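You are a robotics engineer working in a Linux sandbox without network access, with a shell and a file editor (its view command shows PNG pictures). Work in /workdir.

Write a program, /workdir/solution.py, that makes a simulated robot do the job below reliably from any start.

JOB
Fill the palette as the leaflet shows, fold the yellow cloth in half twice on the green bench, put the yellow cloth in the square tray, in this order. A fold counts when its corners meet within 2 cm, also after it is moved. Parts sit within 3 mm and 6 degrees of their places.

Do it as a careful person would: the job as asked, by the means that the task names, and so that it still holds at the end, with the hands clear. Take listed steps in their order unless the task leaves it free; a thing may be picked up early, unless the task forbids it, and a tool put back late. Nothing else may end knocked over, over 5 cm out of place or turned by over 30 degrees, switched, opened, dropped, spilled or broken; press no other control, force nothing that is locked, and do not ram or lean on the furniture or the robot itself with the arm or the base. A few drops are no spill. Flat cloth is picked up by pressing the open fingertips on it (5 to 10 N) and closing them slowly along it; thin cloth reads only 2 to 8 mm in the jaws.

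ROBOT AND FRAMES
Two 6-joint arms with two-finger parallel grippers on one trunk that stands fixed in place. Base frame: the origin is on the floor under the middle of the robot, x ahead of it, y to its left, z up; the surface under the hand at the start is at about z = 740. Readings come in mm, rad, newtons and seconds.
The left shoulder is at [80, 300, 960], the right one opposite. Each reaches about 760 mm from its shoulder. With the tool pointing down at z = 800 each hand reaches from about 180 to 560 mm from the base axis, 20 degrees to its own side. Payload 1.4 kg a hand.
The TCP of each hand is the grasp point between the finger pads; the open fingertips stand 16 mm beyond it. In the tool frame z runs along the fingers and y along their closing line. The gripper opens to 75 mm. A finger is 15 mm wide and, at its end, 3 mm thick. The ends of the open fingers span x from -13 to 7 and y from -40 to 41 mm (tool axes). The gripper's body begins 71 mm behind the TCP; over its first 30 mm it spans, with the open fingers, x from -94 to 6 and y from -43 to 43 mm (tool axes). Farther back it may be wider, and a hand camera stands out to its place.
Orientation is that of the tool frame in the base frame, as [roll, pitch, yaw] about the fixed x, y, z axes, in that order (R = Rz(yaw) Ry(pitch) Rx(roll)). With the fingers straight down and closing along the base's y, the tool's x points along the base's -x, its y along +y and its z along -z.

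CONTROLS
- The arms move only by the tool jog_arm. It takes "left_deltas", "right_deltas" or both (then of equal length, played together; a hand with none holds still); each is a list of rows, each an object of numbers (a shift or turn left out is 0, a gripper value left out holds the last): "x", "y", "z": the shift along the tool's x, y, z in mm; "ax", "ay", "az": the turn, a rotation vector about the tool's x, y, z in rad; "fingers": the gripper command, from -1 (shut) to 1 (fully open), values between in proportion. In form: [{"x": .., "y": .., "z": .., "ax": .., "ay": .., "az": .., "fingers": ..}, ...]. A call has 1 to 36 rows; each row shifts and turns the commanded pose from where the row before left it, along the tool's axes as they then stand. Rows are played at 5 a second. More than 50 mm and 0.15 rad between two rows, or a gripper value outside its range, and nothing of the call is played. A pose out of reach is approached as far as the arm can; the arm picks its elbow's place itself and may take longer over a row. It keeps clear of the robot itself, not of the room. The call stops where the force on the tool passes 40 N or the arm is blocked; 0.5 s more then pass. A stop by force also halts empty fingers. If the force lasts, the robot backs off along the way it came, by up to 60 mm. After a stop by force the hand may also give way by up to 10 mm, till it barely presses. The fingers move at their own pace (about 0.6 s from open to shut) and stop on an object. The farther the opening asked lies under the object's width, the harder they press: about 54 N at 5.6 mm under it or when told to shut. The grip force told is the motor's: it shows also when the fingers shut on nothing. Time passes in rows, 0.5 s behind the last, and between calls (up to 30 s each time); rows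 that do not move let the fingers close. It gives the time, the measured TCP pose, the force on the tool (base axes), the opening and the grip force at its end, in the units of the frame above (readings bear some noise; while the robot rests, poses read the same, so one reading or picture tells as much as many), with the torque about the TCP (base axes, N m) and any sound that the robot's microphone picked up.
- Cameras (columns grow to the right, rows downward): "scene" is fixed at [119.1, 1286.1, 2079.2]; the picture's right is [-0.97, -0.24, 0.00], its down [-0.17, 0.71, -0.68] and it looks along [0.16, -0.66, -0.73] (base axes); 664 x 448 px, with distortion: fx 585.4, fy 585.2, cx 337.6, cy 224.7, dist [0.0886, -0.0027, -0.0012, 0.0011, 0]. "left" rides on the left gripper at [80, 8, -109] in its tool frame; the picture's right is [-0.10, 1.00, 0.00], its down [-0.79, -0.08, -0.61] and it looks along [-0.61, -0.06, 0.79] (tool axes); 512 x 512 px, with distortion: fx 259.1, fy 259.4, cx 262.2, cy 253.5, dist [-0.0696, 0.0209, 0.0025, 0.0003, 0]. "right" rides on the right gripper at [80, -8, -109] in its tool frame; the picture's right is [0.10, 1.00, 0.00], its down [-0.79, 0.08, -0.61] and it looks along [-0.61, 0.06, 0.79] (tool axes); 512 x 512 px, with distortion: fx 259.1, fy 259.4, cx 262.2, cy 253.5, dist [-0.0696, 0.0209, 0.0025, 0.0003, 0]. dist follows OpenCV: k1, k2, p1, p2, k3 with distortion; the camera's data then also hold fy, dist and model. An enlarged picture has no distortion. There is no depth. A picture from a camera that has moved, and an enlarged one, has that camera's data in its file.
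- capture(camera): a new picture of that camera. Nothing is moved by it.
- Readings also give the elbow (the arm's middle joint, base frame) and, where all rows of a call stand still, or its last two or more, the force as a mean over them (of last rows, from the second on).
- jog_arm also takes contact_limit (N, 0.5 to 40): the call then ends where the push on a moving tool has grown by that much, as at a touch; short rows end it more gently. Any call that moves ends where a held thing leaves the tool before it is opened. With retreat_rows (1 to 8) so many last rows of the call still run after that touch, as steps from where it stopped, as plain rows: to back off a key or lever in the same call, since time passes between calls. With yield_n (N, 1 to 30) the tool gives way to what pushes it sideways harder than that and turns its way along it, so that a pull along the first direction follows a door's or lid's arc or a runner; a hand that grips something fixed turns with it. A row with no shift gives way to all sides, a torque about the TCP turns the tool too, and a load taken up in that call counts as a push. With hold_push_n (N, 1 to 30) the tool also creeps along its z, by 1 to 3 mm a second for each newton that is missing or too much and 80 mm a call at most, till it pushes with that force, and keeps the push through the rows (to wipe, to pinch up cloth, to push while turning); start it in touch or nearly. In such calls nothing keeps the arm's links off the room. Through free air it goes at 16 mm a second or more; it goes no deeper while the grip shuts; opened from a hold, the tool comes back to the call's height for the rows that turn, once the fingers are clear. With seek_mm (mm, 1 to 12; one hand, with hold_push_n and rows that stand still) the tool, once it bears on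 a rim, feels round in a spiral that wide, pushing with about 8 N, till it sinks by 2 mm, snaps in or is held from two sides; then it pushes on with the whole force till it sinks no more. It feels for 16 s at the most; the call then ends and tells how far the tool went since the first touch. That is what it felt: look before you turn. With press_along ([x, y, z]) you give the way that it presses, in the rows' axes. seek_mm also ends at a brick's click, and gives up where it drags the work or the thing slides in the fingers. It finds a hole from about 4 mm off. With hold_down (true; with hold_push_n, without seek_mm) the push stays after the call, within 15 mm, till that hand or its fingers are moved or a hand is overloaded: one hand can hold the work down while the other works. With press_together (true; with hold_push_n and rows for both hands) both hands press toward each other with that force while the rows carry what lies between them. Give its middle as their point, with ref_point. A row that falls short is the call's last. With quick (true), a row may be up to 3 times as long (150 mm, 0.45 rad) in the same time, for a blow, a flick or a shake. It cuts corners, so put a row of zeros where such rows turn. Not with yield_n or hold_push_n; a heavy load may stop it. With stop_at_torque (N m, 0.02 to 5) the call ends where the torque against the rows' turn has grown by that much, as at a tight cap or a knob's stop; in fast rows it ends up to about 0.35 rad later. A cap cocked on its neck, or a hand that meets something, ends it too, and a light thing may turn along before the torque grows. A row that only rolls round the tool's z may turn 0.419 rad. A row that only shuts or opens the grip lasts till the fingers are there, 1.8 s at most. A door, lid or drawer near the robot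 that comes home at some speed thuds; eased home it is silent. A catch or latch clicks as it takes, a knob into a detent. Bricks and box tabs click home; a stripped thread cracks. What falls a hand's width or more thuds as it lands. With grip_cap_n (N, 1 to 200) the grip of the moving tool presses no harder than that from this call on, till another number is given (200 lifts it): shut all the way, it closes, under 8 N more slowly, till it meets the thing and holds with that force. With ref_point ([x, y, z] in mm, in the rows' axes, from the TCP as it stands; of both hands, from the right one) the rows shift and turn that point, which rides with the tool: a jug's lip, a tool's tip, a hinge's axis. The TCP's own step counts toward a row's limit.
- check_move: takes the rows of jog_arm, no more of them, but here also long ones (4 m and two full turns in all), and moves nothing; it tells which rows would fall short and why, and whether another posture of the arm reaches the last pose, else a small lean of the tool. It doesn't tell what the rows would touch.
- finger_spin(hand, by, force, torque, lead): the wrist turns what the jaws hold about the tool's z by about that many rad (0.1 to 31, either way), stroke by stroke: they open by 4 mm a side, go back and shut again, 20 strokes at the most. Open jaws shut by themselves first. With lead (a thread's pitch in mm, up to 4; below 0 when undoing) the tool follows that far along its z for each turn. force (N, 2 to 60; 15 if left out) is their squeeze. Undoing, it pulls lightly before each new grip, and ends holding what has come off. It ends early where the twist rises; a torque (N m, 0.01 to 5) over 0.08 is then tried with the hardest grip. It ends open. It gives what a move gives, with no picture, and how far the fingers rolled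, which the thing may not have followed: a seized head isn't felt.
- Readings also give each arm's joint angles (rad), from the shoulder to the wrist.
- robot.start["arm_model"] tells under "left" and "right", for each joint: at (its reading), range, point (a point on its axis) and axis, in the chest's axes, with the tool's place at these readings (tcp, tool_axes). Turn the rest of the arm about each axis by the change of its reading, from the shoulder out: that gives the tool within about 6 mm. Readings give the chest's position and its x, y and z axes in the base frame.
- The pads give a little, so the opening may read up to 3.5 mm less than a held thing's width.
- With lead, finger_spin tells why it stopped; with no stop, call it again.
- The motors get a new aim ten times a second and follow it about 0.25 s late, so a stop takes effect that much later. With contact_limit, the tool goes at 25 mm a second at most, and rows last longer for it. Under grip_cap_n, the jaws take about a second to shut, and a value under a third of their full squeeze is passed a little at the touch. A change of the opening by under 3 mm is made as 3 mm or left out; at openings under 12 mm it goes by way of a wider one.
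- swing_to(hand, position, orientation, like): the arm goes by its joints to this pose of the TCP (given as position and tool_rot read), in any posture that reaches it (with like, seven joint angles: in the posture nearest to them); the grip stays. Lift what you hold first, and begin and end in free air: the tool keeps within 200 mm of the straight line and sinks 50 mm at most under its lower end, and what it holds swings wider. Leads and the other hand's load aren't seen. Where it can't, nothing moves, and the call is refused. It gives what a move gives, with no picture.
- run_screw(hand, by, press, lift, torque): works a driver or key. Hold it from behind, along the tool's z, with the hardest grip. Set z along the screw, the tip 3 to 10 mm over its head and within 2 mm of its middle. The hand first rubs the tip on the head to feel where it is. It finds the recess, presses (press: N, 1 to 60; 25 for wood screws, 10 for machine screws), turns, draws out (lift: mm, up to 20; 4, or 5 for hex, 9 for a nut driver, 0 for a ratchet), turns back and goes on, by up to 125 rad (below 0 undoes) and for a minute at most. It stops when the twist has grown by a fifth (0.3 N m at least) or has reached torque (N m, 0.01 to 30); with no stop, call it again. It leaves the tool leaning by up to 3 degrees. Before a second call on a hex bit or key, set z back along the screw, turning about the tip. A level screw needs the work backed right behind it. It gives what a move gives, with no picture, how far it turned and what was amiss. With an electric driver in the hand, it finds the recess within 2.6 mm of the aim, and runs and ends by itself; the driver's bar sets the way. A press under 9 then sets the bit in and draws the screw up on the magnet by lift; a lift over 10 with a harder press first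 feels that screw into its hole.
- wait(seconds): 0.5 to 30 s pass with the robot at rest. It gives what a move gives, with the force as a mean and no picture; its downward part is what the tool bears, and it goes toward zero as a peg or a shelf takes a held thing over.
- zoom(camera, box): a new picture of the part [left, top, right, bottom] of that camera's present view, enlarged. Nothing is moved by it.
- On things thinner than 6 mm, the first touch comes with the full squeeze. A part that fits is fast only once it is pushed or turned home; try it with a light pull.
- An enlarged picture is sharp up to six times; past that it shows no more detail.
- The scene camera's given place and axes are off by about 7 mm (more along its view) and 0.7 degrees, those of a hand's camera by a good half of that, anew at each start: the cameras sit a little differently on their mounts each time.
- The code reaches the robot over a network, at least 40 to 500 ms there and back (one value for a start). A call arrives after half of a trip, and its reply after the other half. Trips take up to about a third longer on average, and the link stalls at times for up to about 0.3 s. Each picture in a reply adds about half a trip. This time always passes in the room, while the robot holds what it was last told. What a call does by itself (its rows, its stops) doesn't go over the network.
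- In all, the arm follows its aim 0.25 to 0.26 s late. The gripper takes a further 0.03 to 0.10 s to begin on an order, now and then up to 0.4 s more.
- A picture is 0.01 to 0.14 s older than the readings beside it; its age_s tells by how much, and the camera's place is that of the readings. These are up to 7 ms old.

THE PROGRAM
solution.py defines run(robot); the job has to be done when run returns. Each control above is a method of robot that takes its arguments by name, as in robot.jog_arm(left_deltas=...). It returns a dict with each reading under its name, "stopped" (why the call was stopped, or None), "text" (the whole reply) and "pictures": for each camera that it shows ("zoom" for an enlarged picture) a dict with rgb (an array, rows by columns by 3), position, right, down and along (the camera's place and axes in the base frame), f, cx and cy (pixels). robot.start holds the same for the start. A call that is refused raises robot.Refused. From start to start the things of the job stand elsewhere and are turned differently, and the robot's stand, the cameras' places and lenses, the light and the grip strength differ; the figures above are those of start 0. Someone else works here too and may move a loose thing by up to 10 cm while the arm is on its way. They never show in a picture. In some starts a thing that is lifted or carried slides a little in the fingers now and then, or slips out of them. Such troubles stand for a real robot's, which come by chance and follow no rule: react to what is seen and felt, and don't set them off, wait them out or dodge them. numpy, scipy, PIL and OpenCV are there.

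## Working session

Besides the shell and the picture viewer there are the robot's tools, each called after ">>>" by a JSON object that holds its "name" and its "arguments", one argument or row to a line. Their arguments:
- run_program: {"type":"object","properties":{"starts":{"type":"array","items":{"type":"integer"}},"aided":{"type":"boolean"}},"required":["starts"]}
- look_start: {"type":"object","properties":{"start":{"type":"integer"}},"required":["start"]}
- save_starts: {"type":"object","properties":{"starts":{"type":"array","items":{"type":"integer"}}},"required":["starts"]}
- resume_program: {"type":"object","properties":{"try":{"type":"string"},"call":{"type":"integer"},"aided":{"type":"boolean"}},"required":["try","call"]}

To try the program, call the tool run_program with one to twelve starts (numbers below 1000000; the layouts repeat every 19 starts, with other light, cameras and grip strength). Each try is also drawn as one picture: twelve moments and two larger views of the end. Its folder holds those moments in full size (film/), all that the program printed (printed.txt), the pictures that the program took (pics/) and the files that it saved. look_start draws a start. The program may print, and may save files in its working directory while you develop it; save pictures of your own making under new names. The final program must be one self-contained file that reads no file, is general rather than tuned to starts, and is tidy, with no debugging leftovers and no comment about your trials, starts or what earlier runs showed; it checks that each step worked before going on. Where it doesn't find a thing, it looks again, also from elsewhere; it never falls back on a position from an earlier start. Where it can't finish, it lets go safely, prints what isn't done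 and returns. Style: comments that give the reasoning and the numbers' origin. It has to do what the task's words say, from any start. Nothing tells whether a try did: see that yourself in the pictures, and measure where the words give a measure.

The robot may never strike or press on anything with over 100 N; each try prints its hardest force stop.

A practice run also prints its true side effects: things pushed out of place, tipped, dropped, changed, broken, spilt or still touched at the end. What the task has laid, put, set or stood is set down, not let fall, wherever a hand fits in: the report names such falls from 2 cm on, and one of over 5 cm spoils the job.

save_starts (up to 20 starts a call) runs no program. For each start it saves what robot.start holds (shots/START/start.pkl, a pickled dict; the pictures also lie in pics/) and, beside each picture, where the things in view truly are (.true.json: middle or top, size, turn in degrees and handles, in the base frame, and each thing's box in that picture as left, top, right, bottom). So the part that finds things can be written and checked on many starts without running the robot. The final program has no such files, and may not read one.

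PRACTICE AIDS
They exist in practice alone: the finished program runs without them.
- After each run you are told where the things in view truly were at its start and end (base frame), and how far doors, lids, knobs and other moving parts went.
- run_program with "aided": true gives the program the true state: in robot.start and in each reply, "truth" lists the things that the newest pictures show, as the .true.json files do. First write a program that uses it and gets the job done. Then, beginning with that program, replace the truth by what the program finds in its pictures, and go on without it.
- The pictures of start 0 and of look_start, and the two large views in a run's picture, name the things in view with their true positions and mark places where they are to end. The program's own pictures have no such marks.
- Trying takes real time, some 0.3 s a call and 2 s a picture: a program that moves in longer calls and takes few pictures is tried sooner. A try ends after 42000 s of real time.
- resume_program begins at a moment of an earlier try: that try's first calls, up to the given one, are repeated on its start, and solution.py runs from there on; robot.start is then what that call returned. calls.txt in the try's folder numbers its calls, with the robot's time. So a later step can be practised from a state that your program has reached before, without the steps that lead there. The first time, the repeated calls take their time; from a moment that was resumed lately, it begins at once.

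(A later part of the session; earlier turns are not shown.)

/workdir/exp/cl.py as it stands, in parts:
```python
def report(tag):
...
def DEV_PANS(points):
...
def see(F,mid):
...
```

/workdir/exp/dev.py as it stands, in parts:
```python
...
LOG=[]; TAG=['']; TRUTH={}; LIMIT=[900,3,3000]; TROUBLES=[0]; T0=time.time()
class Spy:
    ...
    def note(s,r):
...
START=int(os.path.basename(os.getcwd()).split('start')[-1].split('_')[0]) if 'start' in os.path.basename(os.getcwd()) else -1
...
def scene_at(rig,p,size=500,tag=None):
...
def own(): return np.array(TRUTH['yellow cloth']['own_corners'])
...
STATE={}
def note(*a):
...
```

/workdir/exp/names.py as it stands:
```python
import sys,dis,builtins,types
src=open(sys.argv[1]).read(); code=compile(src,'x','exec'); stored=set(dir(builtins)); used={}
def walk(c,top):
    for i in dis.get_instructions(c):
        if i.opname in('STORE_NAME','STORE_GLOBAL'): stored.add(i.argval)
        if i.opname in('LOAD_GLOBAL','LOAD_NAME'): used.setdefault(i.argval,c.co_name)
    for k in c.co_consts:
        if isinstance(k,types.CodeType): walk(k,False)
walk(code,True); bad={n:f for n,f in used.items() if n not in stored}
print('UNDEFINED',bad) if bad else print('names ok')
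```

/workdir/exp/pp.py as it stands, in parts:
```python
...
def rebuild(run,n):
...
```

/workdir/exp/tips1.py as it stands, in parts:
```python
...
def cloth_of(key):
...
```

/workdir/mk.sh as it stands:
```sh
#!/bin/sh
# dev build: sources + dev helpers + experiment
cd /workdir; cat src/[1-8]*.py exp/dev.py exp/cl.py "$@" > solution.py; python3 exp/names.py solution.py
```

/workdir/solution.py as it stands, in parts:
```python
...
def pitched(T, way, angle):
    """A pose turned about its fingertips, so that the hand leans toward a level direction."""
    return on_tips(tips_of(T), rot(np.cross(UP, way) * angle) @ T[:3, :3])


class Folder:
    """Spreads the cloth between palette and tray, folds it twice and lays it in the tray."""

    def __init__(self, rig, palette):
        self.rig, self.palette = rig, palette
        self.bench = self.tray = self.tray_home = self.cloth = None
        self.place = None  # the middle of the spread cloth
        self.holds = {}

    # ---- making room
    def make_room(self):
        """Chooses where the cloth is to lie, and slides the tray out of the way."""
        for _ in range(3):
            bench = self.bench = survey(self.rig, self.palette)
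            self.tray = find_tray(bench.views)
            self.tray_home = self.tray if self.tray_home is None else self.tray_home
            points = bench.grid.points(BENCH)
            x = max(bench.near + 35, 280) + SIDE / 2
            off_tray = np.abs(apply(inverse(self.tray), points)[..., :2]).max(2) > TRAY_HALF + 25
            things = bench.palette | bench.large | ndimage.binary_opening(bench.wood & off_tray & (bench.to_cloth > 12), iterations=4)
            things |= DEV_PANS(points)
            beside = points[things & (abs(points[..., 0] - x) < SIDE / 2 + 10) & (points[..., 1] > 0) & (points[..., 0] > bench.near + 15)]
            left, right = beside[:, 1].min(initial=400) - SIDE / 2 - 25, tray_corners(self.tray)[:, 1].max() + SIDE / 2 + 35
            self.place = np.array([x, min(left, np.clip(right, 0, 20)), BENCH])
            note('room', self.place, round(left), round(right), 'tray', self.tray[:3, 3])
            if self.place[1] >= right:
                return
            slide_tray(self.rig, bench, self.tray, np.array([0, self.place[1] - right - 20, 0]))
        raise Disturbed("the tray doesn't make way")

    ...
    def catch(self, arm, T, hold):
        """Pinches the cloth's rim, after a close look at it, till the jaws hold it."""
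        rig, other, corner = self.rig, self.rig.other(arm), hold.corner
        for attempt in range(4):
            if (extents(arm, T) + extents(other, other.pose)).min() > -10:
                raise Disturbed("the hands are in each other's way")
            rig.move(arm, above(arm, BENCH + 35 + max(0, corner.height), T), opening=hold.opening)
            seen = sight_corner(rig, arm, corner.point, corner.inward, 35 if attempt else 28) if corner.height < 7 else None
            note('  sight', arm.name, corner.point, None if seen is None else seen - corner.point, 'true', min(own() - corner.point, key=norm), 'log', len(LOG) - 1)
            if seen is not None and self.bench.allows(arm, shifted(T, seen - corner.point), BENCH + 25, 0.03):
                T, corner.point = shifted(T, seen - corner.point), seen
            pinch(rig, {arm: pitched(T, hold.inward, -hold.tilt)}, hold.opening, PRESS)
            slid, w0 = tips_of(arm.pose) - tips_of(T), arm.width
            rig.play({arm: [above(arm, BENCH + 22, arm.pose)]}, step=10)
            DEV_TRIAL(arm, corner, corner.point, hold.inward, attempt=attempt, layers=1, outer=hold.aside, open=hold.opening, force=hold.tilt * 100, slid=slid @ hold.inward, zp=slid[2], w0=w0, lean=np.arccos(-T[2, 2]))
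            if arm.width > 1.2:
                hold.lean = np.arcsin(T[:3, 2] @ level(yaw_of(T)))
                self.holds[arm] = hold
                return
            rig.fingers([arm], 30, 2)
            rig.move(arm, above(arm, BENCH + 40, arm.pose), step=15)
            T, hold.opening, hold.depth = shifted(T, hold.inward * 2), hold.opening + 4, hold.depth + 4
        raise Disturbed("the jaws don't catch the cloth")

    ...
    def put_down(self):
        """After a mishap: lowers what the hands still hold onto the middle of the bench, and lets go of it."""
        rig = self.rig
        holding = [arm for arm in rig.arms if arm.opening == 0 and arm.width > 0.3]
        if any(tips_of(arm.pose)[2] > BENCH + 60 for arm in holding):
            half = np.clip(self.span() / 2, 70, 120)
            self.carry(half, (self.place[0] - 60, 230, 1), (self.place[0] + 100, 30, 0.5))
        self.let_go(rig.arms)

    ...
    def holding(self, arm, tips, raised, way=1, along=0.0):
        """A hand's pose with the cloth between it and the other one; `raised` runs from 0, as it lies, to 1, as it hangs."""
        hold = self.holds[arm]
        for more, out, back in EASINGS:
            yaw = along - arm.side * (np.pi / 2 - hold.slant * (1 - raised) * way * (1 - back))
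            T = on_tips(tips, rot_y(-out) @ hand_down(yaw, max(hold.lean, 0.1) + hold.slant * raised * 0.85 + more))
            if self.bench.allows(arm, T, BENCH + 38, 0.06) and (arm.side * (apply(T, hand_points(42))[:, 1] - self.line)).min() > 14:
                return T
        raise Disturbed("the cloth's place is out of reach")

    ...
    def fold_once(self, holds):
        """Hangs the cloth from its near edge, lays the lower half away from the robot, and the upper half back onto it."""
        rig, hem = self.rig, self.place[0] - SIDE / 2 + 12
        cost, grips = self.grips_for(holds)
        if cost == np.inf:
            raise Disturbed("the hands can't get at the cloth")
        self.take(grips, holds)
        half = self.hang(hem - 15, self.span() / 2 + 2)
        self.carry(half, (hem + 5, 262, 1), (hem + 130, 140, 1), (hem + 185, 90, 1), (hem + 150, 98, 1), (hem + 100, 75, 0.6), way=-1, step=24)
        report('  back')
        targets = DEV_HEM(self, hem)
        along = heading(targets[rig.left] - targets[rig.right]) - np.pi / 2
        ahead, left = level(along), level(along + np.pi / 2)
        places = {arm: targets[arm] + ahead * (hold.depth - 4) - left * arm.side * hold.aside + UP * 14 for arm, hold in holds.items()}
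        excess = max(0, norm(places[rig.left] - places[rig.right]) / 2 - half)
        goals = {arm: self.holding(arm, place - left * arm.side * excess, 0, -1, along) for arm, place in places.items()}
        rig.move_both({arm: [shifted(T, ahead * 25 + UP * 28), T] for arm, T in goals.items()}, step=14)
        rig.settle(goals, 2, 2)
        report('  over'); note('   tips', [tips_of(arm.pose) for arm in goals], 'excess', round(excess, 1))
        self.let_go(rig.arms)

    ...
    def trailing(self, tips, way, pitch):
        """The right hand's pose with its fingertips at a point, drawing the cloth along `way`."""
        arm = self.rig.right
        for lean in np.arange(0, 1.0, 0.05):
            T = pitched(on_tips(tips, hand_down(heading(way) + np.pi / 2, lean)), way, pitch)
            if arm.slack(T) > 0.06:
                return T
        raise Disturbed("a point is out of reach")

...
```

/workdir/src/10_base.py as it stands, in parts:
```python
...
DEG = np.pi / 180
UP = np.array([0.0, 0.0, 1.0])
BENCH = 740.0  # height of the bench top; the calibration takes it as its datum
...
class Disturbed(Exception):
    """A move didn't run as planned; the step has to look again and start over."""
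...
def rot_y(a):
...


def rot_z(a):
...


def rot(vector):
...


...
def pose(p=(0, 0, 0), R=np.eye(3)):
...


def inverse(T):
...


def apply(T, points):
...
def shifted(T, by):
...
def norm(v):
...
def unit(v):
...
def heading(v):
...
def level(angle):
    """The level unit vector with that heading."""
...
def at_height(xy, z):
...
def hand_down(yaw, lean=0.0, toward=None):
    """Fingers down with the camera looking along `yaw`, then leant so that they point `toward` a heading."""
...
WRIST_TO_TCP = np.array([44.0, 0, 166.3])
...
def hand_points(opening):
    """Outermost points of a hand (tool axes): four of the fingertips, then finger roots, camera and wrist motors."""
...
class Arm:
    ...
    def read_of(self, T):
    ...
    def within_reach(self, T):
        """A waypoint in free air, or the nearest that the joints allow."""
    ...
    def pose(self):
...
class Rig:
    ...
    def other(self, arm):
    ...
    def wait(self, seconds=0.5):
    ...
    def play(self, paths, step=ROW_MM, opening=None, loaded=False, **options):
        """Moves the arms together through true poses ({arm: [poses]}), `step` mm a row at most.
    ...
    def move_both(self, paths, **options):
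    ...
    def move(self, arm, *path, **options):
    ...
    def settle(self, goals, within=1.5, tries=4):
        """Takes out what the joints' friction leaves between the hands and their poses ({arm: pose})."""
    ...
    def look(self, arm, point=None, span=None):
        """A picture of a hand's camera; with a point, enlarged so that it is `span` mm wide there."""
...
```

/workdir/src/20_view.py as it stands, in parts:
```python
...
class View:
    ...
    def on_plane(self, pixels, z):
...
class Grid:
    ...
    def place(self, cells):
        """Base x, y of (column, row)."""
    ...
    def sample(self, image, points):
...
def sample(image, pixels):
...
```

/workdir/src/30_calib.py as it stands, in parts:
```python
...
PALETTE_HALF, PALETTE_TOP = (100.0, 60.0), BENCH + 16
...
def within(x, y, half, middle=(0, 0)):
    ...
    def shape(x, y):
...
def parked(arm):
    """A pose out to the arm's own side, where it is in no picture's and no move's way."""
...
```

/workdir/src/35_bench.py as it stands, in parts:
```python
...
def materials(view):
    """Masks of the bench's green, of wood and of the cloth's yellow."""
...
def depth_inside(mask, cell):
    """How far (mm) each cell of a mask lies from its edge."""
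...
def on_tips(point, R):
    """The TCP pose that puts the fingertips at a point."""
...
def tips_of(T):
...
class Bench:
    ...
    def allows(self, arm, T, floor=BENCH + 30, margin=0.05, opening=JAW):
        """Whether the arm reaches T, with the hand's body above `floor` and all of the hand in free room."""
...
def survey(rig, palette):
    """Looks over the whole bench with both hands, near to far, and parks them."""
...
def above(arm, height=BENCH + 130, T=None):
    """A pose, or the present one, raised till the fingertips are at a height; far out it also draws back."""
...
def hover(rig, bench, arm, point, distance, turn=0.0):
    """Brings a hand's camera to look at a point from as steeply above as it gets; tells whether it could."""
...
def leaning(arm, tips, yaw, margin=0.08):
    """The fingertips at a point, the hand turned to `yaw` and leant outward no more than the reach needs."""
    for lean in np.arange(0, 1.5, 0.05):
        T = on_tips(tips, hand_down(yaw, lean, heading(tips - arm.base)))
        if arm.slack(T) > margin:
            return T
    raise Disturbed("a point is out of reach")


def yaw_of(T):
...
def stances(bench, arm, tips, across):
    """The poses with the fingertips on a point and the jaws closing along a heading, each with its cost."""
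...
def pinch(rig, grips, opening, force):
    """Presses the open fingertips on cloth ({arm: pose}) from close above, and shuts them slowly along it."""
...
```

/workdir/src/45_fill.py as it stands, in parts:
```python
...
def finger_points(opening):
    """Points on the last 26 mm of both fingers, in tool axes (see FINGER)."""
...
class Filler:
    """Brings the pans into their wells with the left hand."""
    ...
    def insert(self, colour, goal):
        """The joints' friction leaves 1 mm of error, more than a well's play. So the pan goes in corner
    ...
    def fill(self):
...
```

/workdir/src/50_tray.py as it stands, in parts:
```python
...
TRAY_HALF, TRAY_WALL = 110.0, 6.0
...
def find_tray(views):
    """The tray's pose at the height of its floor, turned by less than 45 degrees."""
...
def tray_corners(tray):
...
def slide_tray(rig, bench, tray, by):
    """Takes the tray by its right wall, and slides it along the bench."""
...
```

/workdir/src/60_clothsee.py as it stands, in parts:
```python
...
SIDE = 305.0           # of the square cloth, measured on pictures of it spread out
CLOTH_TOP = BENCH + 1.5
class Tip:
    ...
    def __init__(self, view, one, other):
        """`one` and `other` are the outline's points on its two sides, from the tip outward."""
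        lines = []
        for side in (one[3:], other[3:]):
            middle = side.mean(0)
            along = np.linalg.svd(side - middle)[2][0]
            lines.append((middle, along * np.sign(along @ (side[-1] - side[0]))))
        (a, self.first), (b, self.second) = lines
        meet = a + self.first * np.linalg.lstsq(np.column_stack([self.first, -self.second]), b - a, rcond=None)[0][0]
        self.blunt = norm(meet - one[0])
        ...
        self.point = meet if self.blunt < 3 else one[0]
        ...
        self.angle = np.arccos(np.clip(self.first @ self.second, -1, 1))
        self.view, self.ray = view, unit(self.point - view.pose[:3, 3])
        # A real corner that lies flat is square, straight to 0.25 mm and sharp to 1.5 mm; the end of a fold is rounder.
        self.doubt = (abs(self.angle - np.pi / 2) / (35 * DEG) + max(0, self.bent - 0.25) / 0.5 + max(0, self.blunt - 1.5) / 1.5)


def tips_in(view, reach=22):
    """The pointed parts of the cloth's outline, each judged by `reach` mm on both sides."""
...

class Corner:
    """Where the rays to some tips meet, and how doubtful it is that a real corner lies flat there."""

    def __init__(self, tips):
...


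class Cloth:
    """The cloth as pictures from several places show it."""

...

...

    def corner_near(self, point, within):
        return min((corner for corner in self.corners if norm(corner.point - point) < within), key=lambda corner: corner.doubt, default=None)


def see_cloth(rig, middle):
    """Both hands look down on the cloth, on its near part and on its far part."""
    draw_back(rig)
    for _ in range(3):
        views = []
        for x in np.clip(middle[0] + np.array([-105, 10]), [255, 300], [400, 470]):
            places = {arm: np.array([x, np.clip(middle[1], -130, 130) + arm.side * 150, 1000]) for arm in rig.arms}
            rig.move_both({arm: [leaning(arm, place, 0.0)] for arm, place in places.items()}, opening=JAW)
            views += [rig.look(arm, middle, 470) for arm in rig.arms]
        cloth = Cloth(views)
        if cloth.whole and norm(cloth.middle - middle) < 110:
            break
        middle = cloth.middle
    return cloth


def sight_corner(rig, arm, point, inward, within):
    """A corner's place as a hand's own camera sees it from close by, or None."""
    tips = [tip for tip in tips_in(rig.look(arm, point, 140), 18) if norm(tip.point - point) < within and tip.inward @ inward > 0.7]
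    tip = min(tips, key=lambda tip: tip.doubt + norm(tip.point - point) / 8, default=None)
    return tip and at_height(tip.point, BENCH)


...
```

```bash
cd /workdir; cat > /tmp/a.py <<'E'
import sys,re,glob; sys.path.insert(0,'/workdir/exp'); from pp import *
def outermost(view, point, outward, reach):
    rows, columns = np.nonzero(ndimage.binary_opening(materials(view)[2], iterations=2))
    points = view.on_plane(np.column_stack([columns, rows])[::3], CLOTH_TOP); points = points[norm(points - point) < reach]
    along = points @ outward
    return points[along > along.max() - 0.7].mean(0)
for r in sorted(glob.glob('/workdir/runs/026_start*')):
    n=int(r.split('start')[-1]); txt=open(r+'/notes.txt').read(); F,L,mk=rebuild('026',n)
    for m in re.finditer(r'(sight|target) (\w+) (.*) log (\d+)',txt):
        i=int(m[4]); l=L[i]; v=mk(l); C=np.array(l['truth']['yellow cloth']['own_corners'])
        ax=v.on_plane(np.array(v.rgb.shape[1::-1])/2,741); k=norm(C[:,:2]-ax[:2]).argmin(); c=C[k]
        if l['tag']=='spread0' and k==2: continue
        out=-unit(unit(at_height(C[k-1]-c,0))+unit(at_height(C[(k+1)%4]-c,0)))
        p=outermost(v,at_height(c,740),out,45); tips=[t for t in tips_in(v,18) if norm(t.point-c)<40 and t.inward@out<-.7]
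        t=min(tips,key=lambda t:t.doubt+norm(t.point-c)/8,default=None)
        print(n,l['tag'],m[1],m[2],i,'z',c[2],'support',(p-c)[:2],'tip',t and (t.point-c)[:2],t and round(t.doubt,1))
E
python3 /tmp/a.py
```

```text
0 spread0 sight left 119 z 741.0 support [-0.5 -3.4] tip [-1.1 -1.8] 0.3
0 spread1 sight left 124 z 741.0 support [-4.4 -3.2] tip [-4.6 -2.6] 0.1
0 spread1 sight left 125 z 741.0 support [-4.1 -3. ] tip [-4.5 -2.6] 0.0
0 spread1 sight right 126 z 741.0 support [-26.2 -13.8] tip None None
0 spread1 sight right 127 z 741.0 support [ -6.3 -41.9] tip None None
0 fold1 sight left 136 z 745.0 support [-4.  -7.3] tip [-4.8 -7.2] 0.2
0 fold1 sight right 137 z 741.0 support [-18.8 -40.5] tip None NoneTraceback (most recent call last):
  File "/tmp/a.py", line 14, in <module>
    p=outermost(v,at_height(c,740),out,45); tips=[t for t in tips_in(v,18) if norm(t.point-c)<40 and t.inward@out<-.7]
  File "/tmp/a.py", line 6, in outermost
    return points[along > along.max() - 0.7].mean(0)
                          ~~~~~~~~~^^
    return umr_maximum(a, axis, None, out, keepdims, initial, where)
ValueError: zero-size array to reduction operation maximum which has no identity
```

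```bash
cd /workdir; sed -i 's/    along = points @ outward/    if len(points)==0: return point*np.nan\n    along = points @ outward/' /tmp/a.py; python3 /tmp/a.py | tail -n +8
```

```text
0 fold1 target left 138 z 794.0 support [nan nan] tip None None
0 fold1 target right 140 z 743.0 support [ 29.8 -17.6] tip None None
10 spread0 sight left 125 z 742.0 support [ 5.7 -4.4] tip [ 6.7 -3.9] 0.3
14 spread0 sight right 83 z 741.0 support [ -7.6 -44. ] tip None None
14 spread0 sight right 84 z 741.0 support [ -7.5 -44. ] tip None None
16 spread0 sight left 78 z 744.0 support [-3.6 35.1] tip [-7.9 39.1] 2.4
17 spread0 sight left 81 z 754.0 support [ 8.2 -0.7] tip [8.6 1. ] 0.3
17 spread1 sight left 86 z 742.0 support [-0.6 -4.2] tip [-1.3 -3.7] 0.1
17 spread1 sight right 87 z 741.0 support [-32.6  -2.7] tip None None
17 fold1 sight left 92 z 747.0 support [-0.  -8.2] tip [-1.6 -8.3] 1.2
2 spread0 sight left 125 z 741.0 support [ 0.9 -1.3] tip [-1.8  0.3] 0.2
4 spread0 sight left 105 z 742.0 support [ 38.9 -14.6] tip None None
6 spread0 sight left 85 z 741.0 support [-0.3 -1.6] tip [ 0.5 -0.7] 0.3
6 fold1 sight right 90 z 741.0 support [-0.9 11.6] tip [-1.6 11.3] 0.5
6 fold1 sight left 91 z 741.0 support [-1.3 -1.2] tip [-1.6 -1.2] 0.2
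6 fold1 target left 92 z 756.0 support [-12.2  -6.4] tip [-14.1  -7.2] 0.4
6 fold1 target right 94 z 750.0 support [-5.2  3.4] tip [-6.1  3.5] 3.2
7 spread0 sight left 114 z 741.0 support [ 2.2 -3. ] tip [ 1.6 -0.8] 0.3
7 fold1 sight right 120 z 741.0 support [ 1.1 -2.6] tip [ 0.2 -3.1] 0.4
7 fold1 sight left 121 z 741.0 support [ 1.  -5.1] tip [ 0.6 -4.6] 0.1
7 fold1 target left 122 z 755.0 support [-10.3 -10.8] tip [-11.  -11.1] 0.3
7 fold1 target right 124 z 750.0 support [-5.5 -1.8] tip [-4.8 -1.7] 1.0
9 spread0 sight left 83 z 742.0 support [ 0.2 -3. ] tip [ 1.4 -2.6] 0.3
```

```bash
cd /workdir; cp src/70_fold.py exp/old_70_fold_026.txt; cp src/60_clothsee.py exp/old_60_026.txt; python3 - <<'E'
f='src/60_clothsee.py'; s=open(f).read()
i=s.index("class Corner:"); j=s.index("class Cloth:")
s=s[:i]+'''def crossing(sightings):
    """Where the rays (view, point on the bench) meet, and by how much they miss that place."""
    across = [np.eye(3) - np.outer(ray, ray) for ray in (unit(point - view.pose[:3, 3]) for view, point in sightings)]
    points = [point for _, point in sightings]
    lowest = 0.003 * np.outer(UP, UP)  # a lone ray ends on the bench
    meet = np.linalg.solve(sum(across) + lowest, sum(A @ point for A, point in zip(across, points)) + lowest @ points[0])
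    return meet, max(norm(A @ (meet - point)) for A, point in zip(across, points))


class Corner:
    """Where the rays to some tips meet, and how doubtful it is that a real corner lies flat there."""

    def __init__(self, tips):
        self.point, self.miss = crossing([(tip.view, tip.point) for tip in tips])
        self.height = self.point[2] - CLOTH_TOP
        self.inward = unit(sum(tip.inward for tip in tips))
        lone = len({tip.view.arm for tip in tips}) == 1
        self.doubt = np.median([tip.doubt for tip in tips]) + max(0, self.height - 6) / 15 + 0.7 * lone
        self.point[2] = BENCH


class End:
    """A place to take the cloth by: a `flat` corner, or else something pointed. Its merit tells how likely a corner is in it."""

    def __init__(self, point, inward, merit, flat=False):
        self.point, self.inward, self.merit, self.flat = point, inward, merit, flat


'''+s[j:]
s=s.replace("        self.view, self.ray = view, unit(self.point - view.pose[:3, 3])\n","        self.view = view\n")
i=s.index("    def corner_near(self")
s=s[:i]+'''    def corner_near(self, point, within):
        return min((corner for corner in self.corners if norm(corner.point - point) < within), key=lambda corner: corner.doubt, default=None)

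    def ends(self):
        """Flat corners, the narrow lobes that the corners of a heap roll up into, and what else is pointed."""
        grid, ends = self.grid, []
        # A disc of 30 mm radius that is moved about in the outline gets within 13 mm of a square corner.
        beyond = (depth_inside(depth_inside(self.mask, grid.cell) < 30, grid.cell) - 30) * self.mask
        labels, count = ndimage.label(beyond > 4)
        for cell in ndimage.maximum_position(beyond, labels, range(1, count + 1)):
            if beyond[cell] > 15:
                point = at_height(grid.place(cell[::-1]), BENCH)
                last, root = (self.points[norm(self.points - point) < reach].mean(0) for reach in (28, 60))
                inward = unit(root - last)
                ends.append(End(last + inward * ((point - last) @ inward), inward, min(beyond[cell], 45) / 30))
        for corner in self.corners:
            wedge = corner.point + 55 * np.array([level(heading(corner.inward) + turn) for turn in (-0.5, 0, 0.5)])
            flat = corner.doubt < 2 and grid.sample(self.mask, wedge).min() > 0.5
            merit = np.interp(corner.doubt, [0.6, 2, 6], [1.5, 0.6, 0.2]) if flat else np.interp(corner.doubt, [2, 6], [0.5, 0.2])
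            rivals = [end for end in ends if norm(end.point - corner.point) < 35]
            if all(end.merit < merit for end in rivals):
                ends = [end for end in ends if end not in rivals] + [End(corner.point, corner.inward, merit, flat)]
        return ends
'''+s[s.index("\n\ndef see_cloth"):s.index("def sight_corner")]+'''def yellow_near(view, point, reach):
    """The places on the bench, within a reach of a point, in front of which a picture shows the cloth."""
    rows, columns = np.nonzero(ndimage.binary_opening(materials(view)[2], iterations=2))
    places = view.on_plane(np.column_stack([columns, rows])[::3], CLOTH_TOP)
    return places[norm(places - point) < reach]


def outermost(view, point, outward, reach, band=np.inf):
    """The cloth's last point along a direction, near a point and within a band about the line through it; or None."""
    places = yellow_near(view, point, reach)
    places = places[abs((places - point) @ np.cross(UP, outward)) < band]
    if len(places) < 50:
        return None
    along = places @ outward
    last = places[along > along.max() - 0.7].mean(0)
    return last if norm(last - point) < reach - 4 else None
'''
open(f,'w').write(s)
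E
cat > src/70_fold.py <<'E'


# ------------------------------------------------------------------ spreading and folding the cloth

PRESS = 7.0   # N, within the 5 to 10 that flat cloth needs
BEYOND = 6.0  # the outer finger stands on the bench this far beyond the cloth, and ploughs its rim into the jaws
ASIDE = 25.0  # an edge is held this far from its corner
TAB = 18.0    # once it is let go, the rim lies this far ahead of the fingertips
PARTINGS = np.array([level(angle) for angle in np.pi / 2 + 0.15 * np.arange(-8, 9)])
# More lean toward the other hand, and lean away from the robot.
EASINGS = sorted(((lean, out) for lean in np.arange(-0.5, 0.8, 0.1) for out in np.arange(0, 1.0, 0.1)), key=lambda easing: abs(easing[0]) + easing[1])


def extents(arm, T):
    """How far a hand, its wrist and its shoulder reach toward the other arm's side, for each of the PARTINGS."""
    wrist = apply(arm.read_of(T), -WRIST_TO_TCP)
    along = arm.side * np.vstack([apply(T, hand_points(42)), wrist, arm.base]) @ PARTINGS.T
    along[-2:] -= 75  # with a gap of 35 mm, the wrists stay 10 mm farther apart than the robot demands
    return -along.min(0)


class Hold:
    """Where the fingertips are to stand at an end of the cloth, and along which heading the jaws close there."""

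    def __init__(self, end, turn):
        """At a flat corner they plough the edge that leaves its diagonal at `turn`; anything else they take from both sides."""
        self.end, self.lean = end, 0.0
        if end.flat:
            self.opening, self.aside, self.across = 36.0, ASIDE, heading(end.inward) - turn
            self.tips = end.point + level(heading(end.inward) + turn) * ASIDE + level(self.across) * (self.opening / 2 - BEYOND)
        else:
            self.opening, self.aside, self.across = 52.0, 11.0, heading(end.inward) + np.pi / 2
            self.tips = end.point + end.inward * self.aside

    def moved_by(self, view):
        """How far from its place a picture from close by shows the end; None if it isn't there."""
        end = self.end
        last = outermost(view, end.point, -end.inward, 32)
        if last is not None and not end.flat:
            places = yellow_near(view, last, 40)
            middle = places[(places - last) @ end.inward < 18].mean(0)
            last = middle + end.inward * ((last - middle) @ end.inward)
        return None if last is None else at_height(last - end.point, 0)


def pitched(T, way, angle):
    """A pose turned about its fingertips, so that the hand leans toward a level direction."""
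    return on_tips(tips_of(T), rot(np.cross(UP, way) * angle) @ T[:3, :3])


class Folder:
    """Spreads the cloth between palette and tray, folds it twice and lays it in the tray."""

    def __init__(self, rig, palette):
        self.rig, self.palette = rig, palette
        self.bench = self.tray = self.tray_home = self.cloth = None
        self.place = None  # the middle of the spread cloth
        self.line = None   # the y midway between the hands that hold it
        self.holds, self.tried = {}, []

    # ---- making room

    def make_room(self):
        """Chooses where the cloth is to lie, and slides the tray out of the way."""
        for _ in range(3):
            bench = self.bench = survey(self.rig, self.palette)
            self.tray = find_tray(bench.views)
            self.tray_home = self.tray if self.tray_home is None else self.tray_home
            points = bench.grid.points(BENCH)
            x = max(bench.near + 35, 285) + SIDE / 2
            off_tray = np.abs(apply(inverse(self.tray), points)[..., :2]).max(2) > TRAY_HALF + 25
            things = bench.palette | bench.large | ndimage.binary_opening(bench.wood & off_tray & (bench.to_cloth > 12), iterations=4)
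            things |= DEV_PANS(points)
            beside = points[things & (abs(points[..., 0] - x) < SIDE / 2 + 10) & (points[..., 1] > 0) & (points[..., 0] > bench.near + 15)]
            tray = tray_corners(self.tray)[:, 1]
            # The bench seems up to 15 mm longer than it is.
            spare = max(0, tray.min() - bench.right_end - 18)
            left, right = beside[:, 1].min(initial=400) - SIDE / 2 - 25, tray.max() + SIDE / 2 + 30
            y = min(left, np.clip(right, 0, 40))
            if y < right - spare:
                y = min(right - spare, (left + right - spare) / 2)
            self.place, needed = np.array([x, y, BENCH]), min(spare, right - y + 10)
            note('room', self.place, round(left), round(right), 'tray', self.tray[:3, 3], round(spare), round(needed))
            if needed < 20:
                return
            slide_tray(self.rig, bench, self.tray, np.array([0, -needed, 0]))
        raise Disturbed("the tray doesn't make way")

    # ---- taking hold

    def ways_to(self, arm, hold):
        """The poses, each with its cost, in which the fingers come down on a hold beside the palette and the tray."""
        ways = []
        for turn in (0, 0.2, -0.2) if hold.end.flat else (0, 0.3, -0.3):
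            for cost, T in stances(self.bench, arm, hold.tips, hold.across + turn):
                fingers = apply(T, finger_points(hold.opening))
                on_palette = within(*apply(inverse(self.palette), fingers).T[:2], np.add(PALETTE_HALF, 3))
                on_wall = abs(np.abs(apply(inverse(self.tray), fingers)[:, :2]).max(1) - TRAY_HALF + 3) < 8
                if not (on_palette | on_wall).any():
                    ways.append((cost + 0.9 * abs(turn), T))
        return ways

    def grips_for(self, holds):
        """The cheapest stances ({arm: pose}) for two holds ({arm: Hold}) that leave a gap between the hands, or None."""
        costs, poses = [], []
        for arm, hold in holds.items():
            # Each hand has to face the other's hold, or the edge between them twists.
            line = unit(holds[self.rig.other(arm)].tips - hold.tips)
            ways = [(cost, T) for cost, T in self.ways_to(arm, hold) if level(yaw_of(T)) @ line > -0.2]
            costs.append([cost for cost, _ in ways])
            poses.append([T for _, T in ways])
        if not all(poses):
            return None
        reach = [np.array([extents(arm, T) for T in each]) for arm, each in zip(holds, poses)]
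        cost = np.add.outer(*costs)
        cost[(reach[0][:, None] + reach[1][None]).min(2) > -35] = np.inf
        best = np.unravel_index(cost.argmin(), cost.shape)
        return {arm: each[index] for arm, each, index in zip(holds, poses, best)} if cost[best] < np.inf else None

    def pairs(self):
        """Pairs of ends, the likeliest neighbouring corners first: (holds, 1 if the cloth lies on the robot's side of them, else -1)."""
        cloth, pairs = self.cloth, []
        ends = cloth.ends()
        for left, right in ((a, b) for a in ends for b in ends if a.point[1] > b.point[1] + 60):
            line = right.point - left.point
            beyond = np.mean((cloth.points - left.point) @ np.cross(UP, line) > 0)
            # Neighbours are at most a side apart, and have most of the cloth on one side of their line.
            cost = 8 * max(0, min(beyond, 1 - beyond) - 0.35) + 4 * (norm(line) > SIDE + 25) - norm(line) / 120
            cost += 1.2 * max(0, abs(heading(line) + np.pi / 2) - 0.6) + (beyond > 0.5) * (0.6 if cloth.area < 0.6 * SIDE ** 2 else 0)
            cost += sum(0.4 * any(norm(end.point - point) < 50 for point in self.tried) - end.merit for end in (left, right))
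            way = 1 if beyond < 0.5 else -1
            pairs.append((cost, {self.rig.left: Hold(left, way * np.pi / 4), self.rig.right: Hold(right, -way * np.pi / 4)}, way))
        return [pair[1:] for pair in sorted(pairs, key=lambda pair: pair[0])]

    def catch(self, arm, T, hold):
        """Pinches an end of the cloth, after a close look at it, till the jaws hold it."""
        rig = self.rig
        for attempt in range(3):
            rig.move(arm, above(arm, BENCH + 40, T), opening=hold.opening)
            moved = hold.moved_by(rig.look(arm, hold.end.point, 140))
            note('  sight', arm.name, hold.end.flat, hold.end.point, moved, 'true', min(own() - hold.end.point, key=norm), 'log', len(LOG) - 1)
            if moved is None:
                raise Disturbed("the cloth isn't where it was")
            T, hold.end.point = shifted(T, moved), hold.end.point + moved
            pinch(rig, {arm: T}, hold.opening, PRESS)
            slid, w0 = tips_of(arm.pose) - tips_of(T), arm.width
            rig.play({arm: [above(arm, BENCH + 22, arm.pose)]}, step=10)
            note('  pinch', arm.name, 'slid', slid, 'w', w0, arm.width, 'lean', round(np.arccos(-T[2, 2]), 2), 'yaw', round(yaw_of(T) / DEG), 'held', min(apply(inverse(arm.pose), own()), key=norm))
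            if arm.width > 1.2:
                hold.lean = np.arcsin(T[:3, 2] @ level(yaw_of(T)))
                self.holds[arm] = hold
                return
            rig.fingers([arm], 30, 2)
            rig.move(arm, above(arm, BENCH + 40, arm.pose), step=15)
            T, hold.opening = shifted(T, (level(hold.across) if hold.end.flat else hold.end.inward) * 3), hold.opening + 6
        raise Disturbed("the jaws don't catch the cloth")

    def take(self, grips, holds):
        """Brings the hands in from their own sides, and takes both holds, the doubtful one first."""
        wide = {arm: arm.within_reach(shifted(T, [0, arm.side * 50, 110])) for arm, T in grips.items()}
        self.rig.move_both({arm: [above(arm), wide[arm], above(arm, BENCH + 70, T)] for arm, T in grips.items()}, opening=40)
        self.holds = {}
        for arm in sorted(grips, key=lambda arm: holds[arm].end.flat):
            self.catch(arm, grips[arm], holds[arm])

    def let_go(self, arms, opening=30):
        self.rig.fingers(arms, opening, 2)
        self.rig.move_both({arm: [above(arm, tips_of(arm.pose)[2] + 45, arm.pose)] for arm in arms}, step=20)

    def put_down(self):
        """After a mishap: lowers what the hands still hold onto the middle of the bench, and lets go of it."""
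        rig = self.rig
        holding = [arm for arm in rig.arms if arm.opening == 0 and arm.width > 0.3 and tips_of(arm.pose)[2] > BENCH + 60]
        if holding:
            half = np.clip(self.span() / 2, 90, 120) if len(holding) == 2 else 0
            if len(holding) == 1:
                idle = rig.other(holding[0])
                rig.move(idle, above(idle), parked(idle), opening=40)
            rig.play({arm: [leaning(arm, self.place + [x, arm.side * half, up], -arm.side * (np.pi / 2 if half else 0), 0.03)
                            for x, up in ((-100, 240), (60, 25))] for arm in holding}, step=30)
        self.let_go(rig.arms)

    def span(self):
        return norm(tips_of(self.rig.left.pose) - tips_of(self.rig.right.pose))

    def holding(self, arm, tips, along=0.0):
        """A hand's pose with the cloth between it and the other one; the held edge is square to the heading `along`."""
        for more, out in EASINGS:
            T = on_tips(tips, rot_y(-out) @ hand_down(along - arm.side * np.pi / 2, max(self.holds[arm].lean, 0.1) + more))
            if self.bench.allows(arm, T, BENCH + 38, 0.05, 0) and extents(arm, T)[len(PARTINGS) // 2] + arm.side * self.line < -17:
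                return T
        raise Disturbed("the cloth's place is out of reach")

    def carry(self, half, *stations, step=25, **options):
        """Both hands go through stations (x, height over the bench), `half` to each side of the line."""
        self.rig.move_both({arm: [self.holding(arm, np.array([x, self.line + arm.side * half, BENCH + up])) for x, up in stations]
                            for arm in self.rig.arms}, step=step, loaded=True, **options)
        if min(arm.width for arm in self.rig.arms) < 0.3:
            raise Disturbed("the cloth slipped out of a hand")

    def hang(self, x, half=None):
        """Lifts the cloth clear of the bench and, unless `half` is given, draws it taut; gives half the distance between the hands."""
        rig, known = self.rig, half
        self.line = self.place[1] - sum(arm.side * hold.aside for arm, hold in self.holds.items()) / 2
        half, middle = known or np.clip(self.span() / 2 - 8, 80, 110), np.mean([tips_of(arm.pose) for arm in rig.arms], axis=0)
        rig.move_both({arm: [above(arm, BENCH + 70, arm.pose)] for arm in rig.arms}, step=25)
        self.carry(half, (np.clip(middle[0], 340, 430), 190), (x, SIDE + 5), step=35)
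        # The joints give about 1.5 mm a newton, so hands that stay 5 mm behind pull with some 3 N.
        while not known and half - self.span() / 2 < 5.5 and half < 150:
            half += 13
            self.carry(half, (x, SIDE + 5))
        report('  hang'); note('  half', round(self.span() / 2))
        return known or self.span() / 2

    # ---- spreading

    def lay_out(self, half, way):
        """Swings the hanging cloth down away from the robot (way 1) or toward it, so that its hem trails out flat."""
        def at(along):
            return self.place[0] + way * (along - SIDE / 2)

        self.carry(half, (at(-30), 310), step=35)
        self.rig.wait(0.5)
        self.carry(half, (at(60), 275), (at(190), 150), (at(250), 65), step=45, quick=True)
        self.carry(half, (at(290), 20), step=30)
        report('  laid')
        self.tried = [tips_of(arm.pose) for arm in self.rig.arms]
        self.let_go(self.rig.arms)

    # ---- folding

    def near_edge(self):
        """The holds for the first fold, if the cloth lies open with two neighbouring corners toward the robot; else None."""
        frame = self.cloth.frame()
        left, right = (self.cloth.corner_near(point, 40) for point in (frame[3], frame[0]))
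        if self.cloth.area < 0.8 * SIDE ** 2 or not (left and right):
            return None
        line = right.point - left.point
        if max(left.doubt, right.doubt) > 3 or abs(norm(line) - SIDE) > 22:
            return None
        return {arm: Hold(End(corner.point, level(heading(line) + turn), 1, True), -arm.side * np.pi / 4)
                for arm, corner, turn in zip(self.rig.arms, (left, right), (np.pi / 4, 3 * np.pi / 4))}

    def fold_once(self):
        """Hangs the cloth from its near edge, lays the lower half away from the robot, and the upper half back onto it."""
        rig, hem = self.rig, self.place[0] - SIDE / 2 + 8
        half = self.hang(hem + 10, self.span() / 2 + 2)
        self.carry(half, (hem + 30, 262), (hem + 155, 140), (hem + 210, 90), (hem + 175, 98), (hem + 135, 88), step=24)
        report('  back')
        sightings = {arm: [] for arm in rig.arms}
        for reach in (60, 30):
            for arm, seen in sightings.items():
                guess = seen[0][1] if seen else np.array([hem - 8, self.place[1] + arm.side * SIDE / 2, BENCH])
                view = rig.look(arm, guess, 170)
                seen.append((view, outermost(view, guess, unit([-1, arm.side, 0]), reach)))
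            if any(seen[-1][1] is None for seen in sightings.values()):
                note('  no hem'); return False
            if reach > 30:
                self.carry(half, (max(seen[0][1][0] for seen in sightings.values()) + 70, 52), step=20)
        targets = {arm: crossing(seen)[0] for arm, seen in sightings.items()}
        targets = DEV_HEM(self, targets, sightings)
        along = heading(targets[rig.left] - targets[rig.right]) - np.pi / 2
        ahead, left = level(along), level(along + np.pi / 2)
        places = {arm: at_height(target, BENCH + 14) + ahead * TAB - left * arm.side * ASIDE for arm, target in targets.items()}
        excess = max(0, norm(places[rig.left] - places[rig.right]) / 2 - half)
        goals = {arm: self.holding(arm, place - left * arm.side * excess, along) for arm, place in places.items()}
        rig.move_both({arm: [shifted(T, ahead * 20 + UP * 22), T] for arm, T in goals.items()}, step=14)
        rig.settle(goals, 2, 2)
        report('  over'); note('   tips', [tips_of(arm.pose) for arm in goals], 'excess', round(excess, 1))
        self.let_go(rig.arms)
        return True

    def drawing(self, tips, way, pitch=0.0):
        """The right hand's pose with its fingertips at a point, drawing the cloth along `way`."""
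        arm = self.rig.right
        for more, lean in EASINGS:
            T = pitched(on_tips(tips, hand_down(heading(way) + np.pi / 2, lean)), way, pitch + more * (tips[2] > BENCH + 35))
            if self.bench.allows(arm, T, BENCH + 38, 0.05, 44):
                return T
        raise Disturbed("a point is out of reach")

    def plough(self, rim, way, opening, band=10):
        """The right hand takes all layers at a point of the rim, with `way` pointing out of the cloth."""
        rig, arm = self.rig, self.rig.right
        rig.move(rig.left, above(rig.left), parked(rig.left))
        for attempt in range(3):
            T = self.drawing(rim - way * (opening / 2 - BEYOND), way)
            rig.move(arm, above(arm, BENCH + 55), above(arm, BENCH + 55, T), opening=opening)
            seen = outermost(rig.look(arm, rim, 220), rim, way, 32, band)
            if seen is None:
                raise Disturbed("the cloth isn't where it was")
            note('  rim', rim, seen - rim, 'log', len(LOG) - 1); before = own()
            rim = rim + way * ((seen - rim) @ way) if band < 20 else at_height(seen, BENCH)
            T = self.drawing(rim - way * (opening / 2 - BEYOND), way)
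            pinch(rig, {arm: T}, opening, PRESS + 2)
            slid, w0 = tips_of(arm.pose) - tips_of(T), arm.width
            start = at_height(tips_of(arm.pose), BENCH)
            rig.move(arm, self.drawing(start - way * 12 + UP * 35, way), step=15)
            note('  PLOUGH', opening, 'slid', slid, 'w', w0, arm.width, (own() - before).astype(int).tolist(), 'log', len(LOG)); rig.look(arm, start, 260)
            if arm.width > 1.2:
                return start
            self.let_go([arm])
            opening += 8
        raise Disturbed("the jaws don't catch the cloth")

    def fold_again(self):
        """Hangs the doubled cloth from its right end, lays the lower half to the left, and the upper half back onto it."""
        rig, arm, frame = self.rig, self.rig.right, self.cloth.frame()
        way = unit(frame[0] + frame[1] - frame[2] - frame[3])
        start = self.plough((frame[0] + frame[1]) / 2, way, DEV_OPEN2())
        STATE['held'] = np.argsort(own()[:, 1])[:2]
        way = np.array([0, -1.0, 0])
        hem = np.array([self.place[0] - 60, self.place[1] - SIDE / 2 + 25, BENCH])

        def go(*stations, step=24):
            rig.move(arm, *[self.drawing(hem - way * along + UP * up, way) for along, up in stations], step=step)

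        rig.move(arm, self.drawing(start - way * 60 + UP * 170, way), step=30)
        go((60, 310), (10, 310), step=30)
        rig.wait(1.0); report('  hang'); scene_at(rig, tips_of(arm.pose) - UP * 150, 480)
        go((30, 262), (155, 140), (210, 90), (175, 98), (135, 88))
        report('  back'); sightings = []
        for reach in (60, 30):
            guess = sightings[0][1] if sightings else hem - [SIDE / 4, 8, 0]
            view = rig.look(arm, guess + [40, 0, 0], 300)
            sightings.append((view, outermost(view, guess, unit([-1, -1, 0]), reach)))
            if reach > 30:
                go((75, 58), step=20)
        note('  hem2', [s[1] for s in sightings], None if any(s[1] is None for s in sightings) else crossing(sightings), 'log', len(LOG) - 2)
        goal = self.drawing(DEV_GOAL2(self, way), way)
        rig.move(arm, shifted(goal, UP * 22 - way * 20), goal, step=14)
        rig.settle({arm: goal}, 2, 2)
        report('  over'); note('   tips', tips_of(arm.pose)); rig.look(arm, tips_of(arm.pose), 300)
        self.let_go([arm])

    def put_in_tray(self, how):
        """Lifts the folded cloth by its open end, and lays it down across the tray."""
        rig, arm, frame = self.rig, self.rig.right, self.cloth.frame()
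        way, across = unit(frame[0] + frame[1] - frame[2] - frame[3]), -self.tray[:3, 1]
        length, reach = 150, 76
        if how == 'edge':
            start = self.plough((frame[0] + frame[1]) / 2, way, 50, 19)
        elif how == 'near':
            start = self.plough(frame[0] * 0.7 + frame[1] * 0.3, way, 50, 19)
        else:
            way, across, length, reach = rot_z(-np.pi / 4) @ way, rot_z(-np.pi / 4) @ across, 212, 105
            start = self.plough(frame[0], way, 48, 40)
        end = self.tray[:3, 3] + across * (reach - TAB)
        if how == 'near':
            end = end - self.tray[:3, 0] * 30
        top = length + 25
        rig.move(arm, self.drawing(start - way * 40 + UP * (top - 40), way), self.drawing(start - way * 40 + UP * (top + 10), way),
                 self.drawing(end - across * (length - 40) + UP * (top + 5), across), step=25)
        rig.wait(1.0); report('  hang'); scene_at(rig, tips_of(arm.pose) - UP * 90, 400)
        rig.move(arm, *[self.drawing(end - across * back * length + UP * (18 + up * length), across) for back, up in ((0.72, 0.78), (0.45, 0.55), (0.15, 0.2), (0, 0))], step=20)
        report('  laid'); note('   tips', tips_of(arm.pose), 'tray', self.tray[:3, 3]); rig.look(arm)
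        self.let_go([arm], 26)
E
cat > exp/e16.py <<'E'
PANS_ONLY=(7,2,10,3); 
ORDER=[40,22,9,13,14,17,21,16,19,28,6,4]; N=ORDER.index(START) if START in ORDER else 0
def DEV_HEM(F,targets,sightings):
    out={}; C=own(); H=C[np.argsort(C[:,2])[:2]]
    for arm,t in targets.items():
        true=min(H,key=lambda p:norm(p-t)); note('  target',arm.name,t,'err',t-true,'single',[s[1]-true for s in sightings[arm]],'miss',round(crossing(sightings[arm])[1],1),'log',sightings[arm][0][0].index)
        out[arm]=t if norm((t-true)[:2])<10 else true
    return out
def DEV_OPEN2(): return [42,50][(N//3)%2]
def DEV_GOAL2(F,way):
    C=own(); I=STATE['held']; up=C[I].mean(0); low=np.delete(C,I,0).mean(0); tips=tips_of(F.rig.right.pose)
    note('  held off',up-tips,'low',np.delete(C,I,0).tolist())
    return np.array([low[0]-(up-tips)[0],low[1]+TAB,BENCH+17])
def main(rig,pal):
    if START in PANS_ONLY:
        LIMIT[:]=[620,3,2500]; P=Filler(rig,pal); P.fill(); print('pans ok',round(rig.robot.time),round(time.time()-T0)); return
    LIMIT[:]=[rig.robot.time+520,3,time.time()-T0+2900]; F=Folder(rig,pal); L,R=rig.arms
    TAG[0]='room'; F.make_room(); mid=F.bench.grid.points(BENCH)[F.bench.cloth].mean(0)
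    for rnd in range(4):
        TAG[0]='round%d'%rnd
        try:
            see(F,mid); holds=F.near_edge(); grips=holds and F.grips_for(holds); note('NEAR',holds is not None,grips is not None)
            if grips:
                TAG[0]='fold1'; F.take(grips,holds)
                if F.fold_once(): break
                F.lay_out(F.hang(F.place[0]+100,F.span()/2),-1); mid=F.place; continue
            for k,(holds,way) in enumerate(F.pairs()[:8]):
                grips=F.grips_for(holds)
                if grips: break
            note('PAIR',k,way,[(h.end.flat,round(h.end.merit,1),int(norm(own()-h.end.point).argmin()),round(norm(own()-h.end.point).min())) for h in holds.values()])
            F.take(grips,holds); F.lay_out(F.hang(F.place[0]-100*way),way); mid=F.place
        except Disturbed as e:
            note('TROUBLE',e,[(f.name,f.lineno) for f in traceback.extract_tb(e.__traceback__)][1:]); F.put_down(); mid=F.cloth.middle
    else: print('not flat'); return
    c=see(F,F.place-[70,0,0]); D=report('FOLD1'); print('rounds',rnd,'fold1',np.round(D[:2]),'call',rig.robot.calls,round(time.time()-T0))
    if D[1]>60: return
    TAG[0]='fold2'; F.fold_again()
    c=see(F,F.place+[-60,-50,0]); D=report('FOLD2'); print('fold2',np.round(D),'call',rig.robot.calls,round(time.time()-T0))
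    if D[-1]>80: return
    TAG[0]='tray'; how=['edge','near','corner'][N%3]; F.put_in_tray(how)
    rig.move(R,above(R)); hover(rig,F.bench,R,F.tray[:3,3],330); rig.look(R,F.tray[:3,3],300); print('tray',how,np.round(report('TRAY')))
E
./mk.sh exp/e16.py; cat > /tmp/a.py <<'E'
import sys; sys.path.insert(0,'/workdir/exp'); from tips1 import *
for key in D:
    c,V,C,rig,pal=cloth_of(key); F=Folder(rig,pal); F.cloth=c; s=[]
    for holds,way in F.pairs()[:3]:
        s.append('%+d '%way+' '.join('%d:%d%s%.1f'%(norm(C[:,:2]-h.end.point[:2]).argmin(),norm(C[:,:2]-h.end.point[:2]).min(),'F' if h.end.flat else 'L',h.end.merit) for h in holds.values()))
    print(key,' | '.join(s))
E
python3 /tmp/a.py
```

```text
names ok
('021', 0) +1 3:1F1.4 2:4L1.1 | +1 3:1F1.4 1:45F1.1 | +1 3:61L0.3 1:45F1.1
('021', 13) +1 3:4F1.5 2:1L1.5 | +1 3:4F1.5 1:41L1.0 | -1 0:38F1.1 2:1L1.5
('021', 14) +1 3:5F1.5 2:13L1.3 | +1 3:5F1.5 1:52L0.5 | +1 3:70L0.3 2:13L1.3
('021', 16) +1 3:5L0.6 2:11L1.2 | -1 0:30F1.4 2:11L1.2 | -1 0:30F1.4 1:51L0.7
('021', 17) +1 3:9L0.7 2:8L1.5 | -1 0:36F1.5 2:8L1.5 | +1 3:80L0.5 2:8L1.5
('021', 19) +1 3:2F1.5 2:4L1.1 | +1 3:2F1.5 1:43F1.0 | +1 3:60L0.3 1:43F1.0
('021', 2) +1 3:3F1.5 2:11L1.1 | -1 3:3F1.5 1:49L0.4 | -1 3:3F1.5 0:37F1.3
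('021', 21) +1 3:2F1.5 2:11L1.1 | -1 3:2F1.5 1:61L0.6 | -1 3:2F1.5 0:37F1.3
('021', 3) +1 3:9L0.4 1:48F1.1 | +1 3:9L0.4 2:3L1.3 | -1 0:35F1.3 2:3L1.3
('021', 9) +1 3:5F1.4 1:45L1.2 | +1 3:5F1.4 2:4L1.3 | -1 0:44F1.4 2:4L1.3
('022', 0) +1 3:1F1.5 2:3L1.1 | +1 3:1F1.5 1:44F0.8 | +1 3:62L0.4 1:44F0.8
('022', 13) +1 3:5F1.5 2:0L1.5 | +1 3:5F1.5 1:41L0.9 | -1 0:38F1.1 2:0L1.5
('022', 14) +1 3:5F1.5 2:13L1.3 | +1 3:5F1.5 1:52L0.5 | +1 3:5F1.5 2:106L0.5
('022', 16) +1 3:5L0.6 2:11L1.2 | -1 0:30F1.4 2:11L1.2 | -1 0:30F1.4 1:53L0.7
('022', 17) +1 3:9L0.7 2:4L1.5 | -1 0:36F1.5 2:4L1.5 | +1 3:78L0.5 2:4L1.5
('022', 19) +1 3:2F1.5 2:2L1.1 | +1 3:2F1.5 1:43F0.9 | +1 3:60L0.4 1:43F0.9
('022', 2) +1 3:2F1.5 2:12L1.1 | -1 3:2F1.5 1:50L0.4 | -1 3:2F1.5 0:37F1.3
('022', 21) +1 3:2F1.5 2:11L1.1 | -1 3:2F1.5 1:61L0.6 | -1 3:2F1.5 0:38F1.3
('022', 3) +1 3:10L0.5 1:48F1.1 | +1 3:10L0.5 2:3L1.4 | -1 0:35F1.4 2:3L1.4
('022', 9) +1 3:5F1.5 1:45L1.2 | +1 3:5F1.5 2:4L1.3 | -1 0:44F1.5 2:4L1.3
('023', 0) +1 3:1F1.5 2:3L1.1 | +1 3:1F1.5 1:44F0.8 | +1 3:60L0.4 1:44F0.8
('023', 10) +1 3:5F1.5 2:7F0.9 | -1 3:5F1.5 1:41L1.3 | +1 3:87L0.4 1:41L1.3
('023', 13) +1 3:4F1.5 2:1L1.5 | +1 3:4F1.5 1:41L0.9 | -1 0:38F1.1 2:1L1.5
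('023', 14) +1 3:5F1.5 2:13L1.3 | +1 3:5F1.5 1:51L0.5 | +1 3:5F1.5 2:45L0.2
('023', 16) +1 3:5L0.6 2:8L1.2 | -1 0:30F1.3 2:8L1.2 | +1 3:5L0.6 1:54L0.8
('023', 17) +1 3:9L0.7 2:2L1.5 | -1 0:36F1.5 2:2L1.5 | +1 3:75L0.4 2:2L1.5
('023', 19) +1 3:2F1.5 2:2L1.1 | +1 3:2F1.5 1:43F0.7 | +1 3:60L0.4 1:43F0.7
('023', 2) +1 3:3F1.5 2:11L1.1 | -1 3:3F1.5 1:49L0.5 | -1 3:3F1.5 0:37F1.3
('023', 21) +1 3:2F1.5 2:12L1.1 | -1 3:2F1.5 1:61L0.6 | -1 3:2F1.5 0:37F1.3
('023', 3) +1 3:12L0.4 1:48F1.1 | +1 3:12L0.4 2:3L1.4 | -1 0:36F1.3 2:3L1.4
('023', 7) +1 3:4F1.5 2:5L0.8 | +1 3:4F1.5 1:42F1.0 | +1 3:4F1.5 1:6L0.3
('023', 9) +1 3:5F1.4 1:42L1.0 | +1 3:5F1.4 2:1L1.3 | +1 3:5F1.4 1:2L0.2
('026', 0) +1 3:2F1.5 2:4L1.1 | +1 3:2F1.5 1:45F0.8 | +1 3:59L0.3 1:45F0.8
('026', 10) +1 3:4F1.3 2:2L1.2 | -1 3:4F1.3 1:43F1.2 | -1 0:42F0.9 2:2L1.2
('026', 14) +1 3:4F1.5 2:13L1.3 | +1 3:4F1.5 1:53L0.5 | +1 3:4F1.5 2:106L0.5
('026', 16) +1 3:5L0.6 2:11L1.2 | -1 0:30F1.4 2:11L1.2 | -1 0:30F1.4 1:54L0.8
('026', 17) +1 3:8L0.7 2:5L1.5 | -1 0:36F1.5 2:5L1.5 | +1 3:78L0.4 2:5L1.5
('026', 2) +1 3:3F1.5 2:11L1.1 | -1 3:3F1.5 1:49L0.5 | -1 3:3F1.5 0:37F1.2
('026', 4) +1 3:4F1.3 2:0L1.5 | -1 3:4F1.3 1:36L1.5 | -1 0:40F1.2 2:0L1.5
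('026', 6) +1 3:6F1.4 2:5L1.2 | +1 3:6F1.4 1:41L0.5 | -1 0:34F1.2 2:5L1.2
('026', 7) +1 3:3F1.5 2:4L0.9 | +1 3:3F1.5 1:41F0.9 | +1 3:3F1.5 1:6L0.3
('026', 9) +1 3:5F1.4 1:42L0.9 | +1 3:5F1.4 2:3L1.3 | -1 0:44F1.5 2:3L1.3
```

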